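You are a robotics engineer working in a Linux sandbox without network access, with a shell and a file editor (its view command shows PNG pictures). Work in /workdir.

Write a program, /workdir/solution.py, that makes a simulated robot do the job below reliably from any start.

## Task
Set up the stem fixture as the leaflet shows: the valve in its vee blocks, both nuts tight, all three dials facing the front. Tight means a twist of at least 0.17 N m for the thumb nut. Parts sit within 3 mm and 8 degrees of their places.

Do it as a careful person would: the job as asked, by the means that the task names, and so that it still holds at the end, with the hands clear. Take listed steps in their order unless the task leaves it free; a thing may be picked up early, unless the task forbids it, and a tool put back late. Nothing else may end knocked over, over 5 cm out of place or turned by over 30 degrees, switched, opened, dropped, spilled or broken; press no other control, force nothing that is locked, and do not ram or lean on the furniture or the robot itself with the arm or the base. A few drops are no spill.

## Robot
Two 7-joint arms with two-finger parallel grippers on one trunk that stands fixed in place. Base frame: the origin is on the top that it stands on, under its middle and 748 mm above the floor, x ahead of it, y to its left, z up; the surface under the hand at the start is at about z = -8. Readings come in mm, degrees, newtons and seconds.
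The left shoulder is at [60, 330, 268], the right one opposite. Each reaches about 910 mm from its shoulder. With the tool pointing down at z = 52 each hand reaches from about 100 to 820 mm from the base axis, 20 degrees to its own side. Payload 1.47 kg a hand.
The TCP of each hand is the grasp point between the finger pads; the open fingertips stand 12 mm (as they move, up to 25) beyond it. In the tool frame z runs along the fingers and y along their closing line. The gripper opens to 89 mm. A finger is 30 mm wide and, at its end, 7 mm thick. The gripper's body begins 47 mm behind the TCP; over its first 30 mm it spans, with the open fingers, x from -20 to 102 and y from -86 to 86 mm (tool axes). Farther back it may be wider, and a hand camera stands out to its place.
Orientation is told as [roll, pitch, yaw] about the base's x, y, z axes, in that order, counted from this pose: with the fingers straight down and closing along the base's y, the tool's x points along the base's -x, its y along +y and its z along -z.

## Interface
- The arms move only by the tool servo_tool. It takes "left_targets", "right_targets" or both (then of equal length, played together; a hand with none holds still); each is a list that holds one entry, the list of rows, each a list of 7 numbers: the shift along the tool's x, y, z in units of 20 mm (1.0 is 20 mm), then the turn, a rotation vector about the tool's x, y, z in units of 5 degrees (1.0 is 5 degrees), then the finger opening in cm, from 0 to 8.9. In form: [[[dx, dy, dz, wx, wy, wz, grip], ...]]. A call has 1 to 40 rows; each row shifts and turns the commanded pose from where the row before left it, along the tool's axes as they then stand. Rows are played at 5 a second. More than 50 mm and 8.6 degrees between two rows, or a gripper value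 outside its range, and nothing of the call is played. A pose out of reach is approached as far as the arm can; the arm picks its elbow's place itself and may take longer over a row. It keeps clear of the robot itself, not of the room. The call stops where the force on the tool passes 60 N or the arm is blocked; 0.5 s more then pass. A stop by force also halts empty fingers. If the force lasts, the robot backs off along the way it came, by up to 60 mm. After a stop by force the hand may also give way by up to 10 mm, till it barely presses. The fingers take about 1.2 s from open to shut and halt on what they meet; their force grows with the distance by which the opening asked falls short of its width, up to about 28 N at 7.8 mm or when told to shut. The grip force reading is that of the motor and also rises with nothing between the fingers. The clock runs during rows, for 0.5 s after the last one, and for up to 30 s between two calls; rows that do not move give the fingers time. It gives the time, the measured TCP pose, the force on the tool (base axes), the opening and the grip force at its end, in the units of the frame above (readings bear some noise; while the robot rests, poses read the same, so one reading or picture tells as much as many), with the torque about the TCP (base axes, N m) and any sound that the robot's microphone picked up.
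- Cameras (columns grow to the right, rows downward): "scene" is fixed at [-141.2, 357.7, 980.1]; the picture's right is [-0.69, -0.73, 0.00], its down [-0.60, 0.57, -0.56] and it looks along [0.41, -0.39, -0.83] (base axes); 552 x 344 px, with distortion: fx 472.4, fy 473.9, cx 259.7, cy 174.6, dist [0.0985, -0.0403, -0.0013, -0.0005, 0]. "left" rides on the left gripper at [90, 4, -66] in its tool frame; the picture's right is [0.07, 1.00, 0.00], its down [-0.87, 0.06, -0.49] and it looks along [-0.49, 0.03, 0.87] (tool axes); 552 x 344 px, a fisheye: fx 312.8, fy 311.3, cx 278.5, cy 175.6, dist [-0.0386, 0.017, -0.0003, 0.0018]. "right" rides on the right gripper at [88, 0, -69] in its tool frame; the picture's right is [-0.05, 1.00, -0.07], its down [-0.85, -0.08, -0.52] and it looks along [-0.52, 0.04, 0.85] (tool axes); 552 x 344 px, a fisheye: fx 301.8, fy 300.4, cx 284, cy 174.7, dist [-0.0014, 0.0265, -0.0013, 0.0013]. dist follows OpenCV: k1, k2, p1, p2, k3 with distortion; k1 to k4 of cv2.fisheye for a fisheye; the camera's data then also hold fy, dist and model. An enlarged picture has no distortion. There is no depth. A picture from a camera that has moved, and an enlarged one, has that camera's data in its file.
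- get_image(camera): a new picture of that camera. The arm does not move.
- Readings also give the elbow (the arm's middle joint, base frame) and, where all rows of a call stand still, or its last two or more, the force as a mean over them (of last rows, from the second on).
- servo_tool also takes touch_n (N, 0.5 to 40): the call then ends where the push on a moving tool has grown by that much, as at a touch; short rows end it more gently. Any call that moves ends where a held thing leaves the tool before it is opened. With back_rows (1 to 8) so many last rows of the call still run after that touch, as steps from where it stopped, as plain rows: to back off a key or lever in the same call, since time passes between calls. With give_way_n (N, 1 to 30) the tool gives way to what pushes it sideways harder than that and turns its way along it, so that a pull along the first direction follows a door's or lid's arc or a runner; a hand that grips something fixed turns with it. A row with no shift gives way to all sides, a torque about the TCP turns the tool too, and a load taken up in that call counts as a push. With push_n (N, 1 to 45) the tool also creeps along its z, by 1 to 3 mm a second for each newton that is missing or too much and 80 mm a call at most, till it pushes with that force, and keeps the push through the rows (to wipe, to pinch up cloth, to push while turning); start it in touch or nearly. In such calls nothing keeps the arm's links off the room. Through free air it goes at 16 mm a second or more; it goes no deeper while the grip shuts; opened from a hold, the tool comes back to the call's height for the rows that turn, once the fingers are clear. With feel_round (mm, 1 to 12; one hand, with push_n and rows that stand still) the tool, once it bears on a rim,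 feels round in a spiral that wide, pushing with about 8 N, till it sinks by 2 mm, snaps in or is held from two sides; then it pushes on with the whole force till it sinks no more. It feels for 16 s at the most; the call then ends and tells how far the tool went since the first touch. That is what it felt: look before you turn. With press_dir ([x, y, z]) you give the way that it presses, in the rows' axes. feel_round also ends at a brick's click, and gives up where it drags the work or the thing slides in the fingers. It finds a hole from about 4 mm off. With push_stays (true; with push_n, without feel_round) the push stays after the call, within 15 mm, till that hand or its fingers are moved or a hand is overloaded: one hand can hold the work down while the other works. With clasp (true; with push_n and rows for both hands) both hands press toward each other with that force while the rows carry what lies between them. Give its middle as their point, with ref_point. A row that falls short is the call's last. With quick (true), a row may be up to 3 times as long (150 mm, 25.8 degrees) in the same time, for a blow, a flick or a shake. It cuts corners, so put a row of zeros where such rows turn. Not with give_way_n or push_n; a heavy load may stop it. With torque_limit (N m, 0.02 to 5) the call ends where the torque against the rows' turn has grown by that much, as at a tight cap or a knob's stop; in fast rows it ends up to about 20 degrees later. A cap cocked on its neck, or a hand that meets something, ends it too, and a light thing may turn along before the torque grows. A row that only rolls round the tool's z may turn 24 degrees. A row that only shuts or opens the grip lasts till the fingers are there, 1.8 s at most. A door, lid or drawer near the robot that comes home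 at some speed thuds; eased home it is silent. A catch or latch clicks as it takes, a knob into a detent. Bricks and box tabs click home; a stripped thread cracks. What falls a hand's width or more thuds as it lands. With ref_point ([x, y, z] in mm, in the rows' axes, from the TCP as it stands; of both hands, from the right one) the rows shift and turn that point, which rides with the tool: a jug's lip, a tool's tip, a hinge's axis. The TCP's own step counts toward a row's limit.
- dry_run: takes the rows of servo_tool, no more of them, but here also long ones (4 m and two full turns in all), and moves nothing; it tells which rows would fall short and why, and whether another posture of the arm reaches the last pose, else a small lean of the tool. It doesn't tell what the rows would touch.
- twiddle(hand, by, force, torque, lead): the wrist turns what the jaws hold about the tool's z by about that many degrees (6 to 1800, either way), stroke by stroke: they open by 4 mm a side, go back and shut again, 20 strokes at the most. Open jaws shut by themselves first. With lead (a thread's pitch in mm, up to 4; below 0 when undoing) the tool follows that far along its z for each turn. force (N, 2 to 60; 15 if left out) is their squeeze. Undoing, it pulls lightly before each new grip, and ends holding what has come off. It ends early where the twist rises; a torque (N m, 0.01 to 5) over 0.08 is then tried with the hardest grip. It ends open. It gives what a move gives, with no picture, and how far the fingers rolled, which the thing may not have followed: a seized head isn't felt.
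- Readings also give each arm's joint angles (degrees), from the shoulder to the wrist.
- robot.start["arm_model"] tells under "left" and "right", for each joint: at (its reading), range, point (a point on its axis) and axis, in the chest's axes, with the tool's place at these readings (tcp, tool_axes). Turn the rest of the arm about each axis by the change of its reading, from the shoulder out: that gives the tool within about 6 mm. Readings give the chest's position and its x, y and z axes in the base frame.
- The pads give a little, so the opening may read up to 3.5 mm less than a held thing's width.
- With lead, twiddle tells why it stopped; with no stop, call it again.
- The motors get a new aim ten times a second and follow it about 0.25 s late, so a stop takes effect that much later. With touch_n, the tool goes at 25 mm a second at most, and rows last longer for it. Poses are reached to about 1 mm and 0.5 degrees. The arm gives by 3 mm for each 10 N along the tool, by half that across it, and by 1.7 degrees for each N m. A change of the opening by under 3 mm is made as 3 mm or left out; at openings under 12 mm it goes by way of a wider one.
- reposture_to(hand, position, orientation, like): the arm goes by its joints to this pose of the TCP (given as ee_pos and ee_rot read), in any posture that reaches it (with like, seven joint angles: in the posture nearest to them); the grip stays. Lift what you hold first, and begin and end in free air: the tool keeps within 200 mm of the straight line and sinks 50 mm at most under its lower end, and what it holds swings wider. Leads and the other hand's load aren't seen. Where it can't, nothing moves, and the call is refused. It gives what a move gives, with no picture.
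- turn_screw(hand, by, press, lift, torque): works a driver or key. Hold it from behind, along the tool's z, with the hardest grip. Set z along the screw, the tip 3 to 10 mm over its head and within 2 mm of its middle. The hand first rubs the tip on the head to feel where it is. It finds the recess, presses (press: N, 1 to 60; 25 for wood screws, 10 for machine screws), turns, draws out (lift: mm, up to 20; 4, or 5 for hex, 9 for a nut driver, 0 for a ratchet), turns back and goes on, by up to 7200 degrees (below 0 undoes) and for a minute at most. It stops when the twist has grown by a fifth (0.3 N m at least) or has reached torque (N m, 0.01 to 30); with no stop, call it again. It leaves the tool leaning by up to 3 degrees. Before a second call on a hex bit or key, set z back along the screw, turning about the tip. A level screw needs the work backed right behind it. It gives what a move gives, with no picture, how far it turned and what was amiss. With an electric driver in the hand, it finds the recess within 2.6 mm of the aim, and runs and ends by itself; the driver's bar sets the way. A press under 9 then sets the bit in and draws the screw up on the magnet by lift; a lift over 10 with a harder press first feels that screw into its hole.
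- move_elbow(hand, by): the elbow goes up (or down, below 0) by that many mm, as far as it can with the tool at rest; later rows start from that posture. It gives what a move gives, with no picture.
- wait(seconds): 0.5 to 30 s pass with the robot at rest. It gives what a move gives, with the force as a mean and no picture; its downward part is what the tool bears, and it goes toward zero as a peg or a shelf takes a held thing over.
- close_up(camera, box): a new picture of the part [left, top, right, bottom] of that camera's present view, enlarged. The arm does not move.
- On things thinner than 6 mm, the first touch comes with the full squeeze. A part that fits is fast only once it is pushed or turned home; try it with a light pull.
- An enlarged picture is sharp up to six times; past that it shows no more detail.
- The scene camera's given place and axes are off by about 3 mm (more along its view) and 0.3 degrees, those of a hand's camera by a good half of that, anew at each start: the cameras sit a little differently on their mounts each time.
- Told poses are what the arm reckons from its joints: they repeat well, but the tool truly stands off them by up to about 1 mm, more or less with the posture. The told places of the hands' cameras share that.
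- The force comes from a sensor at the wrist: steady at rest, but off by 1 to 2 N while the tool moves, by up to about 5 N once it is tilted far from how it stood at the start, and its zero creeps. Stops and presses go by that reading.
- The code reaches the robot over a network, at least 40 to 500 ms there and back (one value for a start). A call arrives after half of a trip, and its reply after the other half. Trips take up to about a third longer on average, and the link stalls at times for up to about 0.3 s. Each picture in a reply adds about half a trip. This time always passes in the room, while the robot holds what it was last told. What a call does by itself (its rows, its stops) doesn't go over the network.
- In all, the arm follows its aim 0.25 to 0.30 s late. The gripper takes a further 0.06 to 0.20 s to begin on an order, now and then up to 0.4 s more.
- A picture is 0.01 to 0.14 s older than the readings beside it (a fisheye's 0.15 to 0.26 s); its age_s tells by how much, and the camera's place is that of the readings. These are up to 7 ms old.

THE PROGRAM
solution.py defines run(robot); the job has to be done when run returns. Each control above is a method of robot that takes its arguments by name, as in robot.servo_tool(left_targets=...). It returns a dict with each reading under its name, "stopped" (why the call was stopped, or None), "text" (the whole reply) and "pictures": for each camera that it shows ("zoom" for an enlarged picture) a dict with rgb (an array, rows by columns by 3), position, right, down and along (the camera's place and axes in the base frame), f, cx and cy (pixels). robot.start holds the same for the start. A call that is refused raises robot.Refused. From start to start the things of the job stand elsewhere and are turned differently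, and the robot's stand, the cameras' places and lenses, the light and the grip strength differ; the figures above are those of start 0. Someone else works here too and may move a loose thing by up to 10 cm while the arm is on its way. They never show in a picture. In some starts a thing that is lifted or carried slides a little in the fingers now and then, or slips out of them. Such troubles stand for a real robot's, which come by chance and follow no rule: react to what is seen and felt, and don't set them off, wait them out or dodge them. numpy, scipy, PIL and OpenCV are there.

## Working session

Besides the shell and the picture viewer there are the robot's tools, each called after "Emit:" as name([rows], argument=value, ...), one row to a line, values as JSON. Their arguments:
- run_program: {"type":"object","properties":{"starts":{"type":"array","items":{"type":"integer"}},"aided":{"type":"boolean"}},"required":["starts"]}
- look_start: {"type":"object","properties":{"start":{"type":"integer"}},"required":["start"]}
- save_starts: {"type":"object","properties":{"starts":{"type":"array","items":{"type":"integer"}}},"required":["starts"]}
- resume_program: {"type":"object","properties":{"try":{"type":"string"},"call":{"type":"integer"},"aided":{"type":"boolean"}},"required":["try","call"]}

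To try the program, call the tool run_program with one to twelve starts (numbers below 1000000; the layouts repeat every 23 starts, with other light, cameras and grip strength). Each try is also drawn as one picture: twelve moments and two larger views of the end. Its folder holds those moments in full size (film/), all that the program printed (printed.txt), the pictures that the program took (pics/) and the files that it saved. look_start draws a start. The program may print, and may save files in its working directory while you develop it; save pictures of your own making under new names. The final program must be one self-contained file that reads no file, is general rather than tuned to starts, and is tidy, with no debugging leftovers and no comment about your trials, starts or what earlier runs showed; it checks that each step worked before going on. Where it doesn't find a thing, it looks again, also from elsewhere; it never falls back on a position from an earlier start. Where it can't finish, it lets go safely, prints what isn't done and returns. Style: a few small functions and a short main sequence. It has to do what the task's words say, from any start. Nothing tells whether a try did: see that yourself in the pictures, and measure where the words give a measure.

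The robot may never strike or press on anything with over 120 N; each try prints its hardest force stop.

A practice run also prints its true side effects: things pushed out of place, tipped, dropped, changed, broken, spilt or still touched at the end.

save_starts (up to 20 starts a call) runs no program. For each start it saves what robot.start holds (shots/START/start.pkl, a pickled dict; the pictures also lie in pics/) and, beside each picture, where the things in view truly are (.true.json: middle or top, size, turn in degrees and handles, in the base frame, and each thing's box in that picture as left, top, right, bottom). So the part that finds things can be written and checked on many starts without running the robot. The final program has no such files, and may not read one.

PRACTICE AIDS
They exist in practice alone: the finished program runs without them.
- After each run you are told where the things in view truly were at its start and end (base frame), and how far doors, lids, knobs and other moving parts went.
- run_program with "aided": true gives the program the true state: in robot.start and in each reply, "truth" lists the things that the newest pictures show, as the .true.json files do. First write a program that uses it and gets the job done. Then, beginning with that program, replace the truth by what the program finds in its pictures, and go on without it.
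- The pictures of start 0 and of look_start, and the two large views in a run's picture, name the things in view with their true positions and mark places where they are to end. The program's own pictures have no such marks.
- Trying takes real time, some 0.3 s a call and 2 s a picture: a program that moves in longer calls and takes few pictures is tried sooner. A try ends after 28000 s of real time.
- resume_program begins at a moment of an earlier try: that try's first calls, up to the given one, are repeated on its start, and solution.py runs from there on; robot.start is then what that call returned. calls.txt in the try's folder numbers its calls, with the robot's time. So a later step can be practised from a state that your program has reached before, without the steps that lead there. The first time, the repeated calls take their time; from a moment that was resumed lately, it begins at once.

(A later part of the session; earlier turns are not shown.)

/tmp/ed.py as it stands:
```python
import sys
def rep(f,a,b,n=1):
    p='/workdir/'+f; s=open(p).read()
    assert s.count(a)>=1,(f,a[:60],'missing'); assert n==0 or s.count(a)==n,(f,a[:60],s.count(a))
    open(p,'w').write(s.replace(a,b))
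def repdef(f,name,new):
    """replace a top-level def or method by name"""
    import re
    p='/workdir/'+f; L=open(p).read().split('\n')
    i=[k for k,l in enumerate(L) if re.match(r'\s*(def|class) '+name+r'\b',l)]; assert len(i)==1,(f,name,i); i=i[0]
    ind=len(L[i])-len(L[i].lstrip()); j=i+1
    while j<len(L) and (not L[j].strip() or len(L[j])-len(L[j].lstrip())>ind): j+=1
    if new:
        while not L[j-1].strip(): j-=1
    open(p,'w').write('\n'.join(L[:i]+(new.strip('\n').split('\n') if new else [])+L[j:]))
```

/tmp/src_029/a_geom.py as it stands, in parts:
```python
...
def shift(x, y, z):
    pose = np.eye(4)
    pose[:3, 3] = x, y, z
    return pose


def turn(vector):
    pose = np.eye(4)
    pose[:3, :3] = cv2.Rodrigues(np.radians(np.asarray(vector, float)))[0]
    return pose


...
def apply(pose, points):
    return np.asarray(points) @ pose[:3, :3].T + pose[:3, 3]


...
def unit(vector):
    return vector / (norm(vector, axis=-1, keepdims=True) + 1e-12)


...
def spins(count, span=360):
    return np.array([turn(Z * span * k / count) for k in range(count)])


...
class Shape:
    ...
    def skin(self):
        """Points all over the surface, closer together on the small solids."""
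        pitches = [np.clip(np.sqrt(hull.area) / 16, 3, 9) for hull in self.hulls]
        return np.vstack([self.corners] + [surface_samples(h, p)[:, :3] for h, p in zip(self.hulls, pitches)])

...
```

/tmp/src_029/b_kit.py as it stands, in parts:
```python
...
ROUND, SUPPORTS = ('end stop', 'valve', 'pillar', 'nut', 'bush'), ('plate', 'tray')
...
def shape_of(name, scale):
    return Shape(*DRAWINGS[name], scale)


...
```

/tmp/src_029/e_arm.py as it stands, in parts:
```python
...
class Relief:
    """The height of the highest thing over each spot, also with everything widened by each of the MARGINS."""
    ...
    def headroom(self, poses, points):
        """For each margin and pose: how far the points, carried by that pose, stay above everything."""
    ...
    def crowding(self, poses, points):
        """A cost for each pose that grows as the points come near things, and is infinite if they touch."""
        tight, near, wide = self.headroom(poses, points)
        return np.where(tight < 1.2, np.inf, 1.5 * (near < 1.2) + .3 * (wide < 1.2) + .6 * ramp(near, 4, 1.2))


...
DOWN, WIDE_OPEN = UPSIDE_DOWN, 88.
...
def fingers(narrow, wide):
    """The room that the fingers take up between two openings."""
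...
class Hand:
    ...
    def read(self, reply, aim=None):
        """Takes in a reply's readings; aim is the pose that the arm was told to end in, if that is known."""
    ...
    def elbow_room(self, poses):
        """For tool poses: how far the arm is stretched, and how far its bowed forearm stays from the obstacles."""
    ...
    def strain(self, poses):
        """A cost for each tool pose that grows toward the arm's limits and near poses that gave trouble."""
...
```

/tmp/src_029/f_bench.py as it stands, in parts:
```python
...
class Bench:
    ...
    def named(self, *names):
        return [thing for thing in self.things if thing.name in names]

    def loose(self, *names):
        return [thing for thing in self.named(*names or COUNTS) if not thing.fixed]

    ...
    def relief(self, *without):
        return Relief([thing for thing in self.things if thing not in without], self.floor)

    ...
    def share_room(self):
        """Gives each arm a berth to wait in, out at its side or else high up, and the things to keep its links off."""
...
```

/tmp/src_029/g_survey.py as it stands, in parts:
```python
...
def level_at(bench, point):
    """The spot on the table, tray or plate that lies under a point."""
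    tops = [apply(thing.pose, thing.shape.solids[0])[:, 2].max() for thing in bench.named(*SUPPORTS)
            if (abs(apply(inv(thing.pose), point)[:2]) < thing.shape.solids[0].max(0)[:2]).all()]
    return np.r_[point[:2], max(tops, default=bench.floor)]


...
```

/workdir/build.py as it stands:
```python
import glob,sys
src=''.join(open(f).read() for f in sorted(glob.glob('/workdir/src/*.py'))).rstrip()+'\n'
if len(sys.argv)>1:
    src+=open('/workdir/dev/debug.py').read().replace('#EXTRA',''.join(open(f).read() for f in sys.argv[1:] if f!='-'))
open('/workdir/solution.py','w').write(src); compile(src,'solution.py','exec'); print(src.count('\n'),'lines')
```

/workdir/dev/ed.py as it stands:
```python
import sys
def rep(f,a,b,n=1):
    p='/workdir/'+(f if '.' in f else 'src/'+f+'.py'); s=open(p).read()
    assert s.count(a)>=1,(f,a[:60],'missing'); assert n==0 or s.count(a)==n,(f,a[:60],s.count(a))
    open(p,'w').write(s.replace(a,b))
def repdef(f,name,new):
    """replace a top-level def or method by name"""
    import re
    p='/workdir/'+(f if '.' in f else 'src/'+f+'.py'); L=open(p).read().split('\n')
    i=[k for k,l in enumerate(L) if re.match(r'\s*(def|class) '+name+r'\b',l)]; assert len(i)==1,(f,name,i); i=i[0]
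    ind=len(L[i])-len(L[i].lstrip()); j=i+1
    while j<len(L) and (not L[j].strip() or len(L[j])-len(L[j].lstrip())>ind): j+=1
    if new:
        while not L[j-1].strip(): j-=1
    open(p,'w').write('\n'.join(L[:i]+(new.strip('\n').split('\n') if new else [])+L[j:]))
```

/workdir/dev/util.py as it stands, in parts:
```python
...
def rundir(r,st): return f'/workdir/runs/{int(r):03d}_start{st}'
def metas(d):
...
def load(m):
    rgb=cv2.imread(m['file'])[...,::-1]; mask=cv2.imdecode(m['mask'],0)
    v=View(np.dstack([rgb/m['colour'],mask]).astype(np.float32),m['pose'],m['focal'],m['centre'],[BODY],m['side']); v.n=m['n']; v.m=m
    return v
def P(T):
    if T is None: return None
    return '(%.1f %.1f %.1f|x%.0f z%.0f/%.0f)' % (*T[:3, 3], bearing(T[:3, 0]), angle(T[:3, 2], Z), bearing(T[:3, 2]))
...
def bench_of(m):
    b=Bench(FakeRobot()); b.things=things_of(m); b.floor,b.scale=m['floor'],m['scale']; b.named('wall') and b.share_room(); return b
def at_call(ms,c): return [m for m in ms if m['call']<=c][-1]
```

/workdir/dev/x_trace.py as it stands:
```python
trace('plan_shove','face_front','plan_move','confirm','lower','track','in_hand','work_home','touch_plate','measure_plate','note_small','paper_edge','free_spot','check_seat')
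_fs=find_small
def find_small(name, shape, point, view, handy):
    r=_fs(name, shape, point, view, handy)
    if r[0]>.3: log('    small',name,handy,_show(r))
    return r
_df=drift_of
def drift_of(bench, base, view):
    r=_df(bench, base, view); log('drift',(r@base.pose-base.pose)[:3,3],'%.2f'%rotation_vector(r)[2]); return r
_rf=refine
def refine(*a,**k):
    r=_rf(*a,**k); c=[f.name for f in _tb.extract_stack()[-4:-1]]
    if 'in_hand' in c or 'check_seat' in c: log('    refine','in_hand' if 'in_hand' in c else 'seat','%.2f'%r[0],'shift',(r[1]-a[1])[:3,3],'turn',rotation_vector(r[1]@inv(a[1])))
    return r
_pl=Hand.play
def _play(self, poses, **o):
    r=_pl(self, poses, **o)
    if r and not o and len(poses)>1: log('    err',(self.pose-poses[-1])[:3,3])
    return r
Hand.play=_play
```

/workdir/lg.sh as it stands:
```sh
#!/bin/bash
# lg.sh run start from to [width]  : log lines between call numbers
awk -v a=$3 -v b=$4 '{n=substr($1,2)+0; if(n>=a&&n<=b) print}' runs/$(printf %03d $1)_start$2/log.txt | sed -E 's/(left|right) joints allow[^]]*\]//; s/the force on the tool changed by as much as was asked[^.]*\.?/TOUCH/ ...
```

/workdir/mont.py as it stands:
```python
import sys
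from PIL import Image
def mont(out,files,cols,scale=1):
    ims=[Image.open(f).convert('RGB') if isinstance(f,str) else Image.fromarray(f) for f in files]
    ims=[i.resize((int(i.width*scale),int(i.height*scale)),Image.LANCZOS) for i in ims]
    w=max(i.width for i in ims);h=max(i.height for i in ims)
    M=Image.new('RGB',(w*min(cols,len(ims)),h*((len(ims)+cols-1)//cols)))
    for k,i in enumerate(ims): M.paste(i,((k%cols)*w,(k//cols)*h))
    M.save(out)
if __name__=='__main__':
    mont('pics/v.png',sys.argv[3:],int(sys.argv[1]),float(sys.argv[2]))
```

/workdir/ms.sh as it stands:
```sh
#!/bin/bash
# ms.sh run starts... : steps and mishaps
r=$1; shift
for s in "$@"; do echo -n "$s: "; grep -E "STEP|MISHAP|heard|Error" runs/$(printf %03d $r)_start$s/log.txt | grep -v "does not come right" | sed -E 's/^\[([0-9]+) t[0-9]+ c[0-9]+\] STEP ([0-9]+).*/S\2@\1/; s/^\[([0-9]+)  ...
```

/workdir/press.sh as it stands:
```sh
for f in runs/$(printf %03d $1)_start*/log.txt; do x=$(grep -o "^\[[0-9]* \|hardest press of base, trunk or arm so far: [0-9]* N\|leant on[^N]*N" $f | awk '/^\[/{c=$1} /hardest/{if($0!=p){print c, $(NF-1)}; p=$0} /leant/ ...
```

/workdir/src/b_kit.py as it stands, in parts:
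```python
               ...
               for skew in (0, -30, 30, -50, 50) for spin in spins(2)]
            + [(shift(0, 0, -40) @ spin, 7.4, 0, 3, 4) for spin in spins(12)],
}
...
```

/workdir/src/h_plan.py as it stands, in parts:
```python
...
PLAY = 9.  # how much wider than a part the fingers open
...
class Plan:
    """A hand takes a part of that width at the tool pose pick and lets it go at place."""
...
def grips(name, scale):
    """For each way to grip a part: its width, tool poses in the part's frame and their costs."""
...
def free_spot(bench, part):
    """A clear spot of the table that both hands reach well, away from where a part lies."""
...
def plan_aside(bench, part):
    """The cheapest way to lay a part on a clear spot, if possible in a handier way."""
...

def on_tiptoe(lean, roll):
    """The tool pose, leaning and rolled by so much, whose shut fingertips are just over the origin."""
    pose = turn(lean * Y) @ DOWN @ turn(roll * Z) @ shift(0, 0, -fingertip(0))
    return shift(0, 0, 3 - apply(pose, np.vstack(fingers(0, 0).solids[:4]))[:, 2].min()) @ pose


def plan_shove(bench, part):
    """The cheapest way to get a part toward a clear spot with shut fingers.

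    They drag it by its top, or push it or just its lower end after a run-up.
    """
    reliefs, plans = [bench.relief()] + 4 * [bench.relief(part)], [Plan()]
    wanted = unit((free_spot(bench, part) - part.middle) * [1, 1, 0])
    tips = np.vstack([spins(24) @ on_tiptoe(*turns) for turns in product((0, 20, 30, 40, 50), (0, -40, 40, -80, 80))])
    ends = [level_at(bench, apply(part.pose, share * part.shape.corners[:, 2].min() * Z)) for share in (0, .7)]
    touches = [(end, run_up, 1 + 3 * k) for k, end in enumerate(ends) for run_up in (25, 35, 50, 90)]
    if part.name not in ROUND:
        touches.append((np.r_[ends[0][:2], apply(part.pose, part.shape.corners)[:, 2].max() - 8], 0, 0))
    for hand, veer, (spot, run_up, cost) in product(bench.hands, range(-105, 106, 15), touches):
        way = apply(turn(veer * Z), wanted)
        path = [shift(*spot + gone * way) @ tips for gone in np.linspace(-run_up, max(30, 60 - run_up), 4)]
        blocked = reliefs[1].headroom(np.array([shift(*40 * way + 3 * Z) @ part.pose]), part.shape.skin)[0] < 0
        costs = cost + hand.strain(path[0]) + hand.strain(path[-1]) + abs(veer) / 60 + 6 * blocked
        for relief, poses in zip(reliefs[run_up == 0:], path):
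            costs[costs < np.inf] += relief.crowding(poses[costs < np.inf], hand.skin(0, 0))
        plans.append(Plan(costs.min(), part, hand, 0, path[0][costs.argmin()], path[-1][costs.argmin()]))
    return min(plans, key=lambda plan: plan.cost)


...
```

Emit:
run_program(starts=[241,195,264,356,402,448,517,379], aided=true)

```text
start 241: the program ran to its end; ended at 1798 s after 928 calls; force stops 0; side effects: none; picture: runs/032_start241/film.png
truly, at the start (base frame, mm): vee block middle [485.0, -132.0, 13.0], turned -24.0 degrees; end stop middle [243.0, -145.0, 16.0], turned 146.0 degrees; spacer pillar middle [476.0, 58.0, 22.0], turned -149.0 degrees; vee block middle [350.0, -47.0, 13.0], turned 5.0 degrees; end stop middle [357.0, -103.0, 16.0], turned -13.0 degrees; spacer pillar middle [570.0, 30.0, 22.0], turned 145.0 degrees; gauge bridge middle [289.0, 150.0, 3.0], turned -17.0 degrees; setting valve middle [885.0, -76.0, 24.0], turned -17.0 degrees; gauge bush middle [711.0, 40.0, 6.0], turned -160.0 degrees; dial gauge middle [611.0, -140.0, 6.0], turned -125.0 degrees; gauge bush middle [870.0, -208.0, 6.0], turned -74.0 degrees; dial gauge middle [900.0, 167.0, 6.0], turned 130.0 degrees; gauge bush middle [696.0, -148.0, 6.0], turned -3.0 degrees; dial gauge middle [666.0, 61.0, 6.0], turned -168.0 degrees; thumb nut middle [293.0, 41.0, 4.0], turned -145.0 degrees; thumb nut middle [219.0, -47.0, 4.0], turned 7.0 degrees
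truly, at the end (base frame, mm): vee block middle [536.0, -34.0, 31.0], turned -4.0 degrees; end stop middle [501.0, -31.0, 34.0], turned 113.0 degrees; spacer pillar middle [476.0, -30.0, 40.0], turned 163.0 degrees; vee block middle [621.0, -39.0, 31.0], turned -4.0 degrees; end stop middle [646.0, -41.0, 34.0], turned -61.0 degrees; spacer pillar middle [682.0, -43.0, 40.0], turned 112.0 degrees; gauge bridge middle [578.0, -36.0, 70.0], turned -4.0 degrees; setting valve middle [574.0, -36.0, 43.0], turned -94.0 degrees; gauge bush middle [536.0, -33.0, 75.0], turned -143.0 degrees; dial gauge middle [536.0, -33.0, 89.0], turned -4.0 degrees; gauge bush middle [621.0, -39.0, 75.0], turned -26.0 degrees; dial gauge middle [621.0, -40.0, 89.0], turned -4.0 degrees; gauge bush middle [578.0, -36.0, 75.0], turned 11.0 degrees; dial gauge middle [578.0, -37.0, 89.0], turned -4.0 degrees; thumb nut middle [475.0, -30.0, 83.0], turned -158.0 degrees; thumb nut middle [682.0, -44.0, 83.0], turned -50.0 degrees
cpu 150 wall 1863 pics 139 MB 281

start 195: the program ran to its end; ended at 2233 s after 1258 calls; force stops 0; side effects: none; picture: runs/032_start195/film.png
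truly, at the start (base frame, mm): vee block middle [485.0, -132.0, 13.0], turned -24.0 degrees; end stop middle [243.0, -145.0, 16.0], turned 146.0 degrees; spacer pillar middle [476.0, 58.0, 22.0], turned -149.0 degrees; vee block middle [350.0, -47.0, 13.0], turned 5.0 degrees; end stop middle [357.0, -103.0, 16.0], turned -13.0 degrees; spacer pillar middle [570.0, 30.0, 22.0], turned 145.0 degrees; gauge bridge middle [289.0, 150.0, 3.0], turned -17.0 degrees; setting valve middle [885.0, -76.0, 24.0], turned -17.0 degrees; gauge bush middle [711.0, 40.0, 6.0], turned -160.0 degrees; dial gauge middle [627.0, -137.0, 6.0], turned -132.0 degrees; gauge bush middle [870.0, -208.0, 6.0], turned -74.0 degrees; dial gauge middle [904.0, 180.0, 6.0], turned 126.0 degrees; gauge bush middle [696.0, -148.0, 6.0], turned -3.0 degrees; dial gauge middle [670.0, 71.0, 6.0], turned -168.0 degrees; thumb nut middle [293.0, 41.0, 4.0], turned -145.0 degrees; thumb nut middle [219.0, -47.0, 4.0], turned 7.0 degrees
truly, at the end (base frame, mm): vee block middle [536.0, -33.0, 31.0], turned -4.0 degrees; end stop middle [501.0, -32.0, 34.0], turned 98.0 degrees; spacer pillar middle [476.0, -30.0, 40.0], turned -119.0 degrees; vee block middle [621.0, -39.0, 31.0], turned 176.0 degrees; end stop middle [645.0, -41.0, 34.0], turned -75.0 degrees; spacer pillar middle [682.0, -44.0, 40.0], turned 177.0 degrees; gauge bridge middle [579.0, -37.0, 70.0], turned -3.0 degrees; setting valve middle [574.0, -36.0, 43.0], turned 18.0 degrees; gauge bush middle [537.0, -34.0, 75.0], turned -147.0 degrees; dial gauge middle [537.0, -35.0, 89.0], turned -4.0 degrees; gauge bush middle [621.0, -39.0, 75.0], turned -45.0 degrees; dial gauge middle [621.0, -39.0, 89.0], turned -4.0 degrees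; gauge bush middle [579.0, -37.0, 75.0], turned 23.0 degrees; dial gauge middle [579.0, -37.0, 89.0], turned -4.0 degrees; thumb nut middle [475.0, -30.0, 83.0], turned -161.0 degrees; thumb nut middle [682.0, -44.0, 83.0], turned -120.0 degrees
cpu 221 wall 2358 pics 175 MB 285

start 264: the program ran to its end; ended at 2181 s after 1232 calls; force stops 0; side effects: none; picture: runs/032_start264/film.png
truly, at the start (base frame, mm): vee block middle [485.0, -132.0, 13.0], turned -24.0 degrees; end stop middle [243.0, -145.0, 16.0], turned 146.0 degrees; spacer pillar middle [476.0, 58.0, 22.0], turned -149.0 degrees; vee block middle [350.0, -47.0, 13.0], turned 5.0 degrees; end stop middle [357.0, -103.0, 16.0], turned -13.0 degrees; spacer pillar middle [570.0, 30.0, 22.0], turned 145.0 degrees; gauge bridge middle [289.0, 150.0, 3.0], turned -17.0 degrees; setting valve middle [885.0, -76.0, 24.0], turned -17.0 degrees; gauge bush middle [711.0, 40.0, 6.0], turned -160.0 degrees; dial gauge middle [571.0, -158.0, 6.0], turned 75.0 degrees; gauge bush middle [870.0, -208.0, 6.0], turned -74.0 degrees; dial gauge middle [931.0, 138.0, 10.0], turned 156.0 degrees; gauge bush middle [696.0, -148.0, 6.0], turned -3.0 degrees; dial gauge middle [661.0, 95.0, 6.0], turned 152.0 degrees; thumb nut middle [293.0, 41.0, 4.0], turned -145.0 degrees; thumb nut middle [219.0, -47.0, 4.0], turned 7.0 degrees
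truly, at the end (base frame, mm): vee block middle [536.0, -34.0, 31.0], turned -4.0 degrees; end stop middle [500.0, -32.0, 34.0], turned 97.0 degrees; spacer pillar middle [476.0, -30.0, 40.0], turned 163.0 degrees; vee block middle [621.0, -40.0, 31.0], turned -4.0 degrees; end stop middle [646.0, -41.0, 34.0], turned -49.0 degrees; spacer pillar middle [682.0, -44.0, 40.0], turned 111.0 degrees; gauge bridge middle [579.0, -37.0, 70.0], turned -4.0 degrees; setting valve middle [574.0, -37.0, 43.0], turned -94.0 degrees; gauge bush middle [536.0, -34.0, 75.0], turned 178.0 degrees; dial gauge middle [579.0, -38.0, 89.0], turned -4.0 degrees; gauge bush middle [622.0, -40.0, 75.0], turned -26.0 degrees; dial gauge middle [931.0, 138.0, 10.0], turned 156.0 degrees; dial gauge middle [536.0, -35.0, 89.0], turned -4.0 degrees; thumb nut middle [475.0, -30.0, 83.0], turned -145.0 degrees; thumb nut middle [682.0, -44.0, 83.0], turned -68.0 degrees; gauge board middle [886.0, -2.0, 21.0], turned 0.0 degrees
CUT too many mishaps
cpu 428 wall 2495 pics 256 MB 286

start 356: the program ran to its end; ended at 2226 s after 1192 calls; force stops 0; side effects: none; picture: runs/032_start356/film.png
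truly, at the start (base frame, mm): vee block middle [485.0, -132.0, 13.0], turned -24.0 degrees; end stop middle [243.0, -145.0, 16.0], turned 146.0 degrees; spacer pillar middle [476.0, 58.0, 22.0], turned -149.0 degrees; vee block middle [350.0, -47.0, 13.0], turned 5.0 degrees; end stop middle [357.0, -103.0, 16.0], turned -13.0 degrees; spacer pillar middle [570.0, 30.0, 22.0], turned 145.0 degrees; gauge bridge middle [289.0, 150.0, 3.0], turned -17.0 degrees; setting valve middle [885.0, -76.0, 24.0], turned -17.0 degrees; gauge bush middle [711.0, 40.0, 6.0], turned -160.0 degrees; dial gauge middle [602.0, -133.0, 6.0], turned -125.0 degrees; gauge bush middle [870.0, -208.0, 6.0], turned -74.0 degrees; dial gauge middle [924.0, 130.0, 6.0], turned -86.0 degrees; gauge bush middle [696.0, -148.0, 6.0], turned -3.0 degrees; dial gauge middle [647.0, 87.0, 6.0], turned -165.0 degrees; thumb nut middle [293.0, 41.0, 4.0], turned -145.0 degrees; thumb nut middle [219.0, -47.0, 4.0], turned 7.0 degrees
truly, at the end (base frame, mm): vee block middle [536.0, -34.0, 31.0], turned -4.0 degrees; end stop middle [501.0, -31.0, 34.0], turned 97.0 degrees; spacer pillar middle [476.0, -30.0, 40.0], turned 161.0 degrees; vee block middle [621.0, -40.0, 31.0], turned -4.0 degrees; end stop middle [646.0, -41.0, 34.0], turned -47.0 degrees; spacer pillar middle [682.0, -44.0, 40.0], turned 155.0 degrees; gauge bridge middle [579.0, -37.0, 70.0], turned -4.0 degrees; setting valve middle [574.0, -36.0, 43.0], turned -94.0 degrees; gauge bush middle [536.0, -34.0, 75.0], turned -145.0 degrees; dial gauge middle [535.0, -34.0, 89.0], turned -3.0 degrees; gauge bush middle [621.0, -40.0, 75.0], turned -52.0 degrees; dial gauge middle [924.0, 130.0, 6.0], turned -86.0 degrees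; gauge bush middle [579.0, -37.0, 75.0], turned 81.0 degrees; dial gauge middle [578.0, -37.0, 89.0], turned -4.0 degrees; thumb nut middle [475.0, -30.0, 83.0], turned -162.0 degrees; thumb nut middle [682.0, -44.0, 83.0], turned -51.0 degrees
CUT too many mishaps
cpu 360 wall 2372 pics 215 MB 279

start 402: the program ran to its end; ended at 2463 s after 1343 calls; force stops 0; side effects: none; picture: runs/032_start402/film.png
truly, at the start (base frame, mm): vee block middle [485.0, -132.0, 13.0], turned -24.0 degrees; end stop middle [243.0, -145.0, 16.0], turned 146.0 degrees; spacer pillar middle [476.0, 58.0, 22.0], turned -149.0 degrees; vee block middle [350.0, -47.0, 13.0], turned 5.0 degrees; end stop middle [357.0, -103.0, 16.0], turned -13.0 degrees; spacer pillar middle [570.0, 30.0, 22.0], turned 145.0 degrees; gauge bridge middle [289.0, 150.0, 3.0], turned -17.0 degrees; setting valve middle [885.0, -76.0, 24.0], turned -17.0 degrees; gauge bush middle [711.0, 40.0, 6.0], turned -160.0 degrees; dial gauge middle [540.0, -190.0, 6.0], turned 19.0 degrees; gauge bush middle [870.0, -208.0, 6.0], turned -74.0 degrees; dial gauge middle [924.0, 163.0, 6.0], turned 108.0 degrees; gauge bush middle [696.0, -148.0, 6.0], turned -3.0 degrees; dial gauge middle [647.0, 92.0, 6.0], turned -154.0 degrees; thumb nut middle [293.0, 41.0, 4.0], turned -145.0 degrees; thumb nut middle [219.0, -47.0, 4.0], turned 7.0 degrees
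truly, at the end (base frame, mm): vee block middle [536.0, -34.0, 31.0], turned -4.0 degrees; end stop middle [500.0, -31.0, 34.0], turned 107.0 degrees; spacer pillar middle [475.0, -30.0, 40.0], turned -124.0 degrees; vee block middle [621.0, -40.0, 31.0], turned -4.0 degrees; end stop middle [646.0, -41.0, 34.0], turned -79.0 degrees; spacer pillar middle [682.0, -44.0, 40.0], turned -143.0 degrees; gauge bridge middle [578.0, -36.0, 70.0], turned -4.0 degrees; setting valve middle [572.0, -37.0, 43.0], turned 86.0 degrees; gauge bush middle [535.0, -34.0, 75.0], turned -142.0 degrees; dial gauge middle [578.0, -37.0, 89.0], turned -4.0 degrees; gauge bush middle [621.0, -39.0, 75.0], turned -49.0 degrees; dial gauge middle [924.0, 163.0, 6.0], turned 108.0 degrees; gauge bush middle [578.0, -36.0, 75.0], turned 24.0 degrees; dial gauge middle [535.0, -34.0, 89.0], turned -4.0 degrees; thumb nut middle [475.0, -30.0, 83.0], turned -166.0 degrees; thumb nut middle [682.0, -44.0, 83.0], turned -54.0 degrees
CUT too many mishaps
cpu 382 wall 2657 pics 231 MB 286

start 448: the program ran to its end; ended at 2420 s after 1302 calls; force stops 0; side effects: none; picture: runs/032_start448/film.png
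truly, at the start (base frame, mm): vee block middle [484.0, -131.0, 13.0], turned -23.0 degrees; end stop middle [243.0, -145.0, 16.0], turned 146.0 degrees; spacer pillar middle [476.0, 58.0, 22.0], turned -149.0 degrees; vee block middle [350.0, -47.0, 13.0], turned 5.0 degrees; end stop middle [357.0, -103.0, 16.0], turned -13.0 degrees; spacer pillar middle [570.0, 30.0, 22.0], turned 145.0 degrees; gauge bridge middle [289.0, 150.0, 3.0], turned -17.0 degrees; setting valve middle [885.0, -76.0, 24.0], turned -17.0 degrees; gauge bush middle [711.0, 40.0, 6.0], turned -160.0 degrees; dial gauge middle [506.0, -155.0, 6.0], turned -22.0 degrees; gauge bush middle [870.0, -208.0, 6.0], turned -74.0 degrees; dial gauge middle [912.0, 164.0, 6.0], turned 69.0 degrees; gauge bush middle [696.0, -148.0, 6.0], turned -3.0 degrees; dial gauge middle [667.0, 88.0, 6.0], turned -161.0 degrees; thumb nut middle [293.0, 41.0, 4.0], turned -145.0 degrees; thumb nut middle [219.0, -47.0, 4.0], turned 7.0 degrees
truly, at the end (base frame, mm): vee block middle [621.0, -40.0, 31.0], turned -4.0 degrees; end stop middle [501.0, -31.0, 34.0], turned 102.0 degrees; spacer pillar middle [475.0, -29.0, 40.0], turned 167.0 degrees; vee block middle [536.0, -34.0, 31.0], turned -4.0 degrees; end stop middle [646.0, -41.0, 34.0], turned -61.0 degrees; spacer pillar middle [682.0, -43.0, 40.0], turned 127.0 degrees; gauge bridge middle [579.0, -37.0, 70.0], turned -4.0 degrees; setting valve middle [572.0, -37.0, 43.0], turned -94.0 degrees; gauge bush middle [579.0, -37.0, 75.0], turned -143.0 degrees; dial gauge middle [537.0, -34.0, 90.0], turned -3.0 degrees; gauge bush middle [537.0, -33.0, 75.0], turned -24.0 degrees; dial gauge middle [621.0, -40.0, 89.0], turned -4.0 degrees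; gauge bush middle [622.0, -40.0, 75.0], turned -97.0 degrees; dial gauge middle [578.0, -37.0, 89.0], turned -4.0 degrees; thumb nut middle [475.0, -30.0, 83.0], turned -162.0 degrees; thumb nut middle [682.0, -44.0, 83.0], turned -49.0 degrees
cpu 277 wall 2697 pics 190 MB 310

start 517: the program ran to its end; ended at 2676 s after 1451 calls; force stops 0; side effects: none; picture: runs/032_start517/film.png
truly, at the start (base frame, mm): vee block middle [485.0, -132.0, 13.0], turned -24.0 degrees; end stop middle [243.0, -145.0, 16.0], turned 146.0 degrees; spacer pillar middle [476.0, 58.0, 22.0], turned -149.0 degrees; vee block middle [350.0, -47.0, 13.0], turned 5.0 degrees; end stop middle [357.0, -103.0, 16.0], turned -13.0 degrees; spacer pillar middle [570.0, 30.0, 22.0], turned 145.0 degrees; gauge bridge middle [289.0, 150.0, 3.0], turned -17.0 degrees; setting valve middle [885.0, -76.0, 24.0], turned -17.0 degrees; gauge bush middle [711.0, 40.0, 6.0], turned -160.0 degrees; dial gauge middle [565.0, -142.0, 6.0], turned 51.0 degrees; gauge bush middle [870.0, -208.0, 6.0], turned -74.0 degrees; dial gauge middle [916.0, 140.0, 10.0], turned -136.0 degrees; gauge bush middle [696.0, -148.0, 6.0], turned -3.0 degrees; dial gauge middle [661.0, 111.0, 10.0], turned -72.0 degrees; thumb nut middle [293.0, 41.0, 4.0], turned -145.0 degrees; thumb nut middle [219.0, -47.0, 4.0], turned 7.0 degrees
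truly, at the end (base frame, mm): vee block middle [536.0, -34.0, 31.0], turned -4.0 degrees; end stop middle [500.0, -31.0, 34.0], turned -97.0 degrees; spacer pillar middle [476.0, -30.0, 40.0], turned 163.0 degrees; vee block middle [621.0, -39.0, 31.0], turned 176.0 degrees; end stop middle [646.0, -41.0, 34.0], turned -62.0 degrees; spacer pillar middle [682.0, -43.0, 40.0], turned 127.0 degrees; gauge bridge middle [578.0, -37.0, 70.0], turned -4.0 degrees; setting valve middle [572.0, -36.0, 43.0], turned -94.0 degrees; gauge bush middle [536.0, -34.0, 75.0], turned -164.0 degrees; dial gauge middle [536.0, -35.0, 89.0], turned -3.0 degrees; gauge bush middle [621.0, -40.0, 75.0], turned -39.0 degrees; dial gauge middle [920.0, 138.0, 10.0], turned -136.0 degrees; gauge bush middle [578.0, -36.0, 75.0], turned 9.0 degrees; dial gauge middle [578.0, -37.0, 89.0], turned -3.0 degrees; thumb nut middle [475.0, -30.0, 83.0], turned -162.0 degrees; thumb nut middle [682.0, -44.0, 83.0], turned -56.0 degrees
CUT too many mishaps
cpu 422 wall 2797 pics 253 MB 290

start 379: the program ran to its end; ended at 2296 s after 1032 calls; force stops 0; side effects: none; picture: runs/032_start379/film.png
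truly, at the start (base frame, mm): vee block middle [485.0, -132.0, 13.0], turned -24.0 degrees; end stop middle [243.0, -145.0, 16.0], turned 146.0 degrees; spacer pillar middle [476.0, 58.0, 22.0], turned -149.0 degrees; vee block middle [350.0, -47.0, 13.0], turned 5.0 degrees; end stop middle [357.0, -103.0, 16.0], turned -13.0 degrees; spacer pillar middle [570.0, 30.0, 22.0], turned 145.0 degrees; gauge bridge middle [289.0, 150.0, 3.0], turned -17.0 degrees; setting valve middle [885.0, -76.0, 24.0], turned -17.0 degrees; gauge bush middle [711.0, 40.0, 6.0], turned -160.0 degrees; dial gauge middle [656.0, -126.0, 6.0], turned 53.0 degrees; gauge bush middle [870.0, -208.0, 6.0], turned -74.0 degrees; dial gauge middle [884.0, 158.0, 6.0], turned 117.0 degrees; gauge bush middle [708.0, -144.0, 6.0], turned -34.0 degrees; dial gauge middle [668.0, 60.0, 6.0], turned -167.0 degrees; thumb nut middle [293.0, 41.0, 4.0], turned -145.0 degrees; thumb nut middle [219.0, -47.0, 4.0], turned 7.0 degrees
truly, at the end (base frame, mm): vee block middle [536.0, -34.0, 31.0], turned -4.0 degrees; end stop middle [501.0, -31.0, 34.0], turned 99.0 degrees; spacer pillar middle [475.0, -30.0, 40.0], turned 163.0 degrees; vee block middle [621.0, -40.0, 31.0], turned -4.0 degrees; end stop middle [646.0, -41.0, 34.0], turned -51.0 degrees; spacer pillar middle [682.0, -43.0, 40.0], turned 98.0 degrees; gauge bridge middle [579.0, -37.0, 70.0], turned -4.0 degrees; setting valve middle [574.0, -36.0, 43.0], turned -94.0 degrees; gauge bush middle [579.0, -37.0, 75.0], turned -180.0 degrees; dial gauge middle [537.0, -34.0, 89.0], turned -4.0 degrees; gauge bush middle [621.0, -40.0, 75.0], turned -97.0 degrees; dial gauge middle [621.0, -40.0, 89.0], turned -4.0 degrees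; gauge bush middle [536.0, -34.0, 75.0], turned 82.0 degrees; dial gauge middle [579.0, -37.0, 89.0], turned -4.0 degrees; thumb nut middle [475.0, -30.0, 83.0], turned -159.0 degrees; thumb nut middle [682.0, -44.0, 83.0], turned -107.0 degrees
cpu 179 wall 2218 pics 140 MB 297
```

```bash
cd /workdir && ./ms.sh 32 241 195 448 379 264 356 402 517 | sed -E 's/(\[[0-9]+ dial cannot be gripped\] )+/[..ungrippable] /g'; ./press.sh 32; for s in 195 448 264 356 402 517; do echo == $s; grep -E "plan_shove" runs/032_start$s/log.txt | sed -E 's/ t[0-9]+ c[0-9]+\]/]/; s/dial\([^)]*\) left//; s/ cpu.*//' | awk '!/inf None/ || n++<1' | head -12 | cut -c1-200; done
```

```text
241: S0@137 S1@161 S2@193 S3@216 S4@239 S5@271 S6@294 S7@319 S8@355 S9@399 S10@448 S11@472 S12@505 S13@563 S14@647 S15@733 S13@915 S14@920 
195: S0@138 [153 vee block is not where it was] [176 stopped in row 7 (left hand): the held thing lef] S1@213 [229 vee block has moved] S2@334 S3@358 S4@381 [421 valve does not go home] S5@467 S6@502 S7@530 S8@562 S9@606 [626 fingers did not get hold of the nut] S10@668 S11@692 S12@725 [749 stopped in row 21 (right hand): the held thing l] S13@781 [834 dial does not find its bush] S14@949 S15@1058 S13@1242 S14@1247 
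448: S0@149 S1@177 S2@208 S3@231 S4@254 S5@287 S6@312 S7@337 S8@371 S9@415 S10@464 [478 stopped in row 9 (right hand): the held thing le] [492 bush does not sit at its place] S11@533 S12@596 [650 stopped in row 16 (right hand): the held thing l] [660 bush is not where it was] [672 bush has moved] S13@768 S14@866 [920 dial does not find its bush] S15@1006 [1200 stopped in row 4 (right hand): the held thing le] S13@1286 S14@1294 
379: S0@140 S1@166 S2@200 S3@223 S4@247 S5@279 S6@302 S7@327 S8@361 S9@405 [426 fingers did not get hold of the nut] [438 nut is not where it was] [457 stopped in row 1 (right hand): the held thing le] S10@506 S11@539 S12@603 S13@650 S14@707 S15@822 [928 dial does not find its bush] S13@1020 S14@1025 
264: S0@146 S1@169 S2@202 S3@225 S4@249 S5@283 S6@306 S7@329 [353 stopped in row 6 (left hand): the held thing lef] S8@387 S9@432 S10@480 S11@504 S12@536 S13@592 S14@647 S15@774 [..ungrippable] 
356: S0@159 S1@182 S2@205 S3@228 S4@252 S5@284 S6@307 S7@343 S8@375 S9@419 S10@469 [483 fingers did not get hold of the bush] [494 bush is not where it was] S11@524 S12@557 S13@613 S14@707 S15@793 [..ungrippable] 
402: S0@142 S1@166 S2@198 S3@221 S4@244 [285 valve does not go home] S5@330 S6@366 S7@396 S8@428 S9@472 S10@524 S11@548 S12@581 S13@638 S14@682 S15@780 [..ungrippable] 
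517: S0@135 [147 vee block is not where it was] S1@185 S2@208 S3@231 S4@255 S5@288 S6@312 S7@336 S8@369 S9@413 S10@462 S11@486 S12@519 S13@575 S14@657 S15@763 [..ungrippable] 
== 195
[1084] plan_shove [ dial(917.6 189.8 5.2|x125 z90/35)] -> [8.73  0 (899.6 185.0 31.8|x-69 z130/15) (841.8 168.8 31.8|x-69 z130/15)]
== 448
[1030] plan_shove [ dial(926.9 157.3 5.5|x69 z90/-21)] -> [17.49  0 (891.1 185.8 24.5|x-67 z140/15) (848.1 144.0 24.5|x-67 z140/15)]
[1071] plan_shove [ dial(924.3 151.9 5.4|x109 z90/19)] -> [16.55  0 (888.2 120.3 27.9|x68 z130/15) (837.5 152.4 27.9|x68 z130/15)]
[1110] plan_shove [ dial(921.6 148.0 5.4|x85 z90/-5)] -> [12.83  0 (903.0 148.0 37.3|x-53 z130/-0) (843.1 150.0 37.3|x-53 z130/-0)]
== 264
[802] plan_shove [ dial(943.6 127.3 15.0|x158 z75/-38)] -> [inf None None 0.00 None None]
== 356
[821] plan_shove [ dial(941.2 130.2 5.8|x-86 z90/4)] -> [inf None None 0.00 None None]
== 402
[810] plan_shove [ dial(940.6 165.4 6.1|x107 z90/17)] -> [inf None None 0.00 None None]
== 517
[785] plan_shove [ dial(931.0 148.4 14.1|x-140 z75/30)] -> [9.57  0 (912.4 148.4 56.2|x-53 z130/-0) (853.7 135.9 56.2|x-53 z130/-0)]
[824] plan_shove [ dial(931.4 147.5 14.3|x-137 z75/31)] -> [11.50  0 (912.8 147.5 55.8|x-0 z130/-0) (854.1 135.1 55.8|x-0 z130/-0)]
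[861] plan_shove [ dial(933.3 147.1 13.4|x-138 z75/31)] -> [15.98  0 (914.7 147.1 55.5|x-53 z130/-0) (856.0 134.7 55.5|x-53 z130/-0)]
[899] plan_shove [ dial(933.0 146.5 14.9|x-137 z75/31)] -> [14.95  0 (914.4 146.5 57.0|x53 z130/-0) (855.7 134.2 57.0|x53 z130/-0)]
[936] plan_shove [ dial(933.4 146.8 14.1|x-137 z75/31)] -> [19.45  0 (914.8 146.8 55.6|x-0 z130/-0) (856.1 134.5 55.6|x-0 z130/-0)]
[975] plan_shove [ dial(934.5 145.9 14.6|x-139 z76/30)] -> [inf None None 0.00 None None]
```

```bash
cd /workdir && grep -hE "in_hand \[ ?\[[0-9.]+ dial\([^)]*\) (left|right) 7\." runs/0{2,3}*/log.txt | cut -c1-330 | head; echo; ./lg.sh 32 241 255 268 150 | grep -E " \. "; python3 - <<'E'
exec(open('/workdir/dev/ed.py').read())
rep('b_kit','''            + [(shift(0, 0, -40) @ spin, 7.4, 0, 3, 4) for spin in spins(12)],''','''            + [(shift(0, 0, z) @ spin, width, 0, 3, cost)
               for z, width, cost in ((-40, 7.4, 4), (-53, 3.4, 12)) for spin in spins(12)],''')
E
cat > /tmp/t241f.py <<'E'
exec(open('/workdir/dev/util.py').read())
def show(p): print('%.2f'%p.cost,p.hand and p.hand.side,p.width,P(p.pick),P(p.place))
for s,c in ((264,802),(356,821),(402,810),(517,785)):
    ms=metas(rundir(32,s)); m=at_call(ms,c); b=bench_of(m)
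    ck=pickle.load(open(sorted(glob.glob(rundir(32,s)+'/ck*.pkl'))[0],'rb')); ls=[x[3] for x in ck['things'] if x[0]=='leaflet'][0]
    b.named('leaflet')[0].shape=shape_of('leaflet',ls); b.share_room()
    d=b.loose('dial')[0]; print(s,P(d.pose),'leaflet',ls,P(b.named('leaflet')[0].pose)); show(plan_aside(b,d))
    h=b.hands[0]; relief=b.relief(d); out=[]
    for width,tools,c in grips('dial',b.scale):
        if width>8: continue
        picks=d.pose@tools; ok=picks[:,2,2]<-np.cos(np.radians(80)); picks=picks[ok]; c=c[ok]
        if not len(picks): continue
        cr=relief.crowding(picks,fingers(round(width),round(width+PLAY)).skin); body=relief.headroom(picks,h.body.skin[::3])[2]
        st,room=h.elbow_room(picks)
        out+=[(st[j],'w%.0f'%width,P(picks[j]),'st %.0f room %.0f body %.0f cr %.1f c %.1f'%(st[j],room[j],body[j],cr[j],c[j])) for j in np.flatnonzero(np.isfinite(cr)&(body>-5))]
    for o in sorted(out)[:4]: print('   ',*o[1:])
E
python3 /tmp/t241f.py
```

```text
[1508 t2514 c374] in_hand [ [21.69 dial(260.8 17.6 25.7|x180 z89/90) left 7.30 (841.5 157.2 30.6|x-175 z151/11) (260.0 -24.7 29.7|x-90 z150/90)] v240 (-24.6 0.2 41.8|x90 z60/-180)] -> (-24.9 -0.1 41.5|x90 z61/180) cpu 0.5
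[815 t1827 c192] in_hand [ [12.15 dial(277.8 0.1 25.5|x90 z90/0) left 7.30 (873.0 148.7 29.5|x11 z142/11) (232.1 0.0 29.6|x-0 z142/-0)] v129 (21.3 -0.0 46.4|x-90 z52/0)] -> [(21.6 0.0 46.8|x-90 z52/-0) True] cpu 0.0
[530 t1234 c90] in_hand [ [8.43 dial(151.0 75.4 29.1|x-150 z90/120) left 7.39 (344.7 -122.6 29.6|x-3 z165/177) (174.2 35.5 29.5|x-60 z165/120)] v90 (-38.3 -0.5 33.4|x90 z75/180)] -> [(-38.3 -0.5 33.4|x90 z75/180) False] cpu 0.9
[860 t1945 c144] in_hand [ [10.16 dial(277.8 0.5 26.1|x90 z90/-0) left 7.29 (859.1 145.0 29.9|x26 z143/26) (232.1 0.0 29.9|x-0 z142/-0)] v118 (21.4 -0.0 46.3|x-90 z52/0)] -> [(21.4 -0.1 46.7|x-90 z52/0) True] cpu 0.0

[256] . r 1 [883.4 -84.3 91.5] [-30 34 162] F [-1.5 1.4 -0.5] w 16.0 
[257] . r 1 [882.3 -103. 86.7] [-30 33 162] F [-1.2 2.3 0.3] w 16.0 
[258] . r 13 {'touch_n': 4} [883.4 -84.2 41.7] [-30 33 162] F [-1.8 1.1 -0.1] w 16.0 
[259] . r 1 [883.8 -84.1 42.5] [-30 33 162] F [-1.8 1.8 -0.3] w 7.2 
[260] . r 3 [883.7 -84.9 62.2] [-30 33 162] F [-1.5 1.2 -1.2] w 7.2 
[262] . r 14 [570.3 -34.8 103.3] [0 38 176] F [-1.6 1.9 -1.5] w 7.2 
[265] . r 1 [571.5 -35. 103.4] [0 38 176] F [-1.7 1.5 -1.4] w 7.2 
[266] . r 19 {'touch_n': 3.5} [572.2 -35.7 62.9] [0 38 177] F [-1.6 1.6 -0.9] w 7.2 @19 TOUCH
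[267] . r 1 [572.2 -35.7 62.9] [0 38 177] F [-1.7 1.5 -0.6] w 16.0 
[268] . r 5 [571.3 -35.1 118. ] [0 38 177] F [-1.8 1.7 -0.5] w 16.0 
264 (943.6 127.1 14.8|x158 z75/-38) leaflet 1.0875 (591.1 198.7 -8.7|x-4 z0/-57)
inf None 0.0 None None
    w7 (910.3 151.2 26.4|x-38 z171/-9) st 756 room 54 body 37 cr 0.5 c 4.1
    w7 (904.7 155.4 26.6|x-37 z176/49) st 778 room 60 body 30 cr 0.1 c 4.4
    w7 (904.8 155.6 24.1|x-37 z176/49) st 778 room 59 body 28 cr 0.6 c 4.3
    w7 (908.7 152.4 26.6|x143 z176/49) st 782 room 61 body -2 cr 0.0 c 4.1
356 (941.2 130.0 5.8|x-86 z90/4) leaflet 1.05 (583.5 190.0 1.9|x-5 z0/33)
inf None 0.0 None None
    w7 (896.2 127.1 29.6|x-176 z143/4) st 661 room 44 body -3 cr 0.5 c 4.4
    w7 (896.2 127.1 29.6|x4 z143/4) st 661 room 44 body 11 cr 0.9 c 4.4
    w7 (896.1 127.1 27.3|x4 z165/4) st 726 room 53 body 24 cr 0.7 c 4.1
    w7 (896.1 127.1 27.3|x-176 z165/4) st 726 room 53 body 25 cr 0.7 c 4.1
402 (940.7 166.6 6.0|x108 z90/18) leaflet 1.0624999999999998 (587.9 190.9 1.7|x-4 z0/-0)
inf None 0.0 None None
    w3 (882.6 147.9 28.6|x18 z135/18) st 643 room 84 body 3 cr 2.4 c 12.4
    w7 (894.7 151.8 28.8|x18 z135/18) st 653 room 44 body 4 cr 2.4 c 4.4
    w3 (885.5 148.8 29.5|x-162 z143/18) st 657 room 50 body -3 cr 0.5 c 12.4
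    w3 (885.5 148.8 29.5|x18 z143/18) st 657 room 50 body 11 cr 0.5 c 12.4
517 (930.3 148.3 14.9|x-138 z76/30) leaflet 1.0749999999999997 (591.0 196.9 -6.1|x-5 z0/3)
inf None 0.0 None None
    w7 (891.3 124.0 26.5|x-149 z172/54) st 769 room 73 body 17 cr 2.4 c 4.1
    w7 (891.3 124.0 26.5|x31 z172/54) st 769 room 73 body 25 cr 2.4 c 4.1
    w7 (895.6 126.6 27.1|x-149 z172/54) st 772 room 72 body 18 cr 0.6 c 4.1
    w7 (895.6 126.6 27.1|x31 z172/54) st 772 room 72 body 25 cr 0.6 c 4.1
```

```bash
cd /workdir && python3 - <<'E'
exec(open('/workdir/dev/ed.py').read())
rep('b_kit','''            + [(shift(0, 0, z) @ spin, width, 0, 3, cost)
               for z, width, cost in ((-40, 7.4, 4), (-53, 3.4, 12)) for spin in spins(12)],''','''            + [(shift(0, 0, -40) @ spin, 7.4, 0, 3, 4) for spin in spins(12)],''')
repdef('h_plan','on_tiptoe','''
def on_tiptoe(lean, roll):
    """The tool pose, leaning and rolled by so much, that has the shut fingers' lowest edge just over the origin."""
    pose = turn(lean * Y) @ DOWN @ turn(roll * Z)
    corners = apply(pose, np.vstack(fingers(0, 0).solids[:2]))
    return shift(*3 * Z - corners[corners[:, 2] < corners[:, 2].min() + 1].mean(0)) @ pose


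def touches(bench, part):
    """Where fingers can drag a part by its top, or push it after a run-up: rows of (spot, run-up, cost)."""
    points = apply(part.pose, np.outer([0, .7, .15, .5], part.shape.corners[:, 2].min() * Z))
    spots = [level_at(bench, point) for point in points]
    heights = -Relief([part], bench.floor).headroom(np.array([shift(*spot) for spot in spots]), [0 * Z])[0]
    drags = [(spot + max(0, height - 8) * Z, 0, 0) for spot, height in zip(spots, heights) if part.name not in ROUND]
    return drags + [(spot, run_up, cost) for spot, cost in zip(spots, (1, 4)) for run_up in (25, 35, 50, 90)]
''')
repdef('h_plan','plan_shove','''
def plan_shove(bench, part):
    """The cheapest way to get a part toward a clear spot with shut fingers."""
    reliefs, plans = [bench.relief()] + 4 * [bench.relief(part)], [Plan()]
    wanted = unit((free_spot(bench, part) - part.middle) * [1, 1, 0])
    tips = np.vstack([spins(36) @ on_tiptoe(*turns) for turns in product((0, 20, 30, 38, 45, 52), (0, -90, 90))])
    for hand, veer, (spot, run_up, cost) in product(bench.hands, range(-105, 106, 15), touches(bench, part)):
        way = apply(turn(veer * Z), wanted)
        path = [shift(*spot + gone * way) @ tips for gone in np.linspace(-run_up, max(30, 60 - run_up), 4)]
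        blocked = reliefs[1].headroom(np.array([shift(*40 * way + 3 * Z) @ part.pose]), part.shape.skin)[0] < 0
        costs = cost + hand.strain(path[0]) + hand.strain(path[-1]) + abs(veer) / 60 + 6 * blocked
        for relief, poses in zip(reliefs[run_up == 0:], path):
            costs[costs < np.inf] += relief.crowding(poses[costs < np.inf], hand.skin(0, 0))
        plans.append(Plan(costs.min(), part, hand, 0, path[0][costs.argmin()], path[-1][costs.argmin()]))
    return min(plans, key=lambda plan: plan.cost)
''')
E
cat > /tmp/t241g.py <<'E'
exec(open('/workdir/dev/util.py').read())
def show(p): print('   %.2f'%p.cost,p.hand and p.hand.side,p.width,P(p.pick),P(p.place), p.hand and p.hand.elbow_room(np.array([p.pick,p.place])))
for s,c in ((264,802),(356,821),(402,810),(517,785),(195,1084),(448,1030),(241,760)):
    ms=metas(rundir(32,s)); m=at_call(ms,c); b=bench_of(m)
    ck=pickle.load(open(sorted(glob.glob(rundir(32,s)+'/ck*.pkl'))[0],'rb')); ls=[x[3] for x in ck['things'] if x[0]=='leaflet'][0]
    b.named('leaflet')[0].shape=shape_of('leaflet',ls); b.share_room()
    d=b.loose('dial')[0]; t=time.time(); p=plan_shove(b,d); print(s,P(d.pose),'%.1f s'%(time.time()-t)); show(p)
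E
python3 /tmp/t241g.py
```

```text
264 (943.6 127.1 14.8|x158 z75/-38) 1.5 s
   inf None 0.0 None None None
356 (941.2 130.0 5.8|x-86 z90/4) 1.5 s
   12.06 left 0 (893.8 128.4 32.4|x-10 z135/-10) (834.9 117.0 32.4|x-10 z135/-10) (array([639.83, 586.86]), array([54.33, 90.37]))
402 (940.7 166.6 6.0|x108 z90/18) 1.5 s
   9.73 left 0 (891.7 153.9 27.9|x-90 z142/-0) (833.4 139.7 27.9|x-90 z142/-0) (array([647.22, 594.99]), array([50.77, 98.38]))
517 (930.3 148.3 14.9|x-138 z76/30) 1.6 s
   8.42 left 0 (889.5 128.0 31.6|x-0 z135/-0) (829.6 131.1 31.6|x-0 z135/-0) (array([639.  , 581.52]), array([ 79.1, 107.4]))
195 (917.6 189.8 5.3|x125 z90/35) 1.6 s
   5.79 left 0 (874.4 164.4 27.2|x-80 z142/10) (816.6 148.3 27.2|x-80 z142/10) (array([634.32, 583.7 ]), array([ 90.19, 126.11]))
448 (927.9 158.1 5.4|x70 z90/-20) 1.6 s
   7.22 left 0 (879.6 170.8 27.3|x-80 z142/10) (821.4 156.1 27.3|x-80 z142/10) (array([637.75, 585.99]), array([ 73.81, 111.41]))
241 (913.7 177.6 5.6|x129 z90/39) 1.6 s
   5.65 left 0 (871.8 151.7 27.6|x-90 z142/-0) (813.7 136.5 27.6|x-90 z142/-0) (array([628.72, 577.32]), array([ 86.67, 118.56]))
```

```bash
cd /workdir && python3 build.py dev/x_trace.py
```

```text
2034 lines
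```

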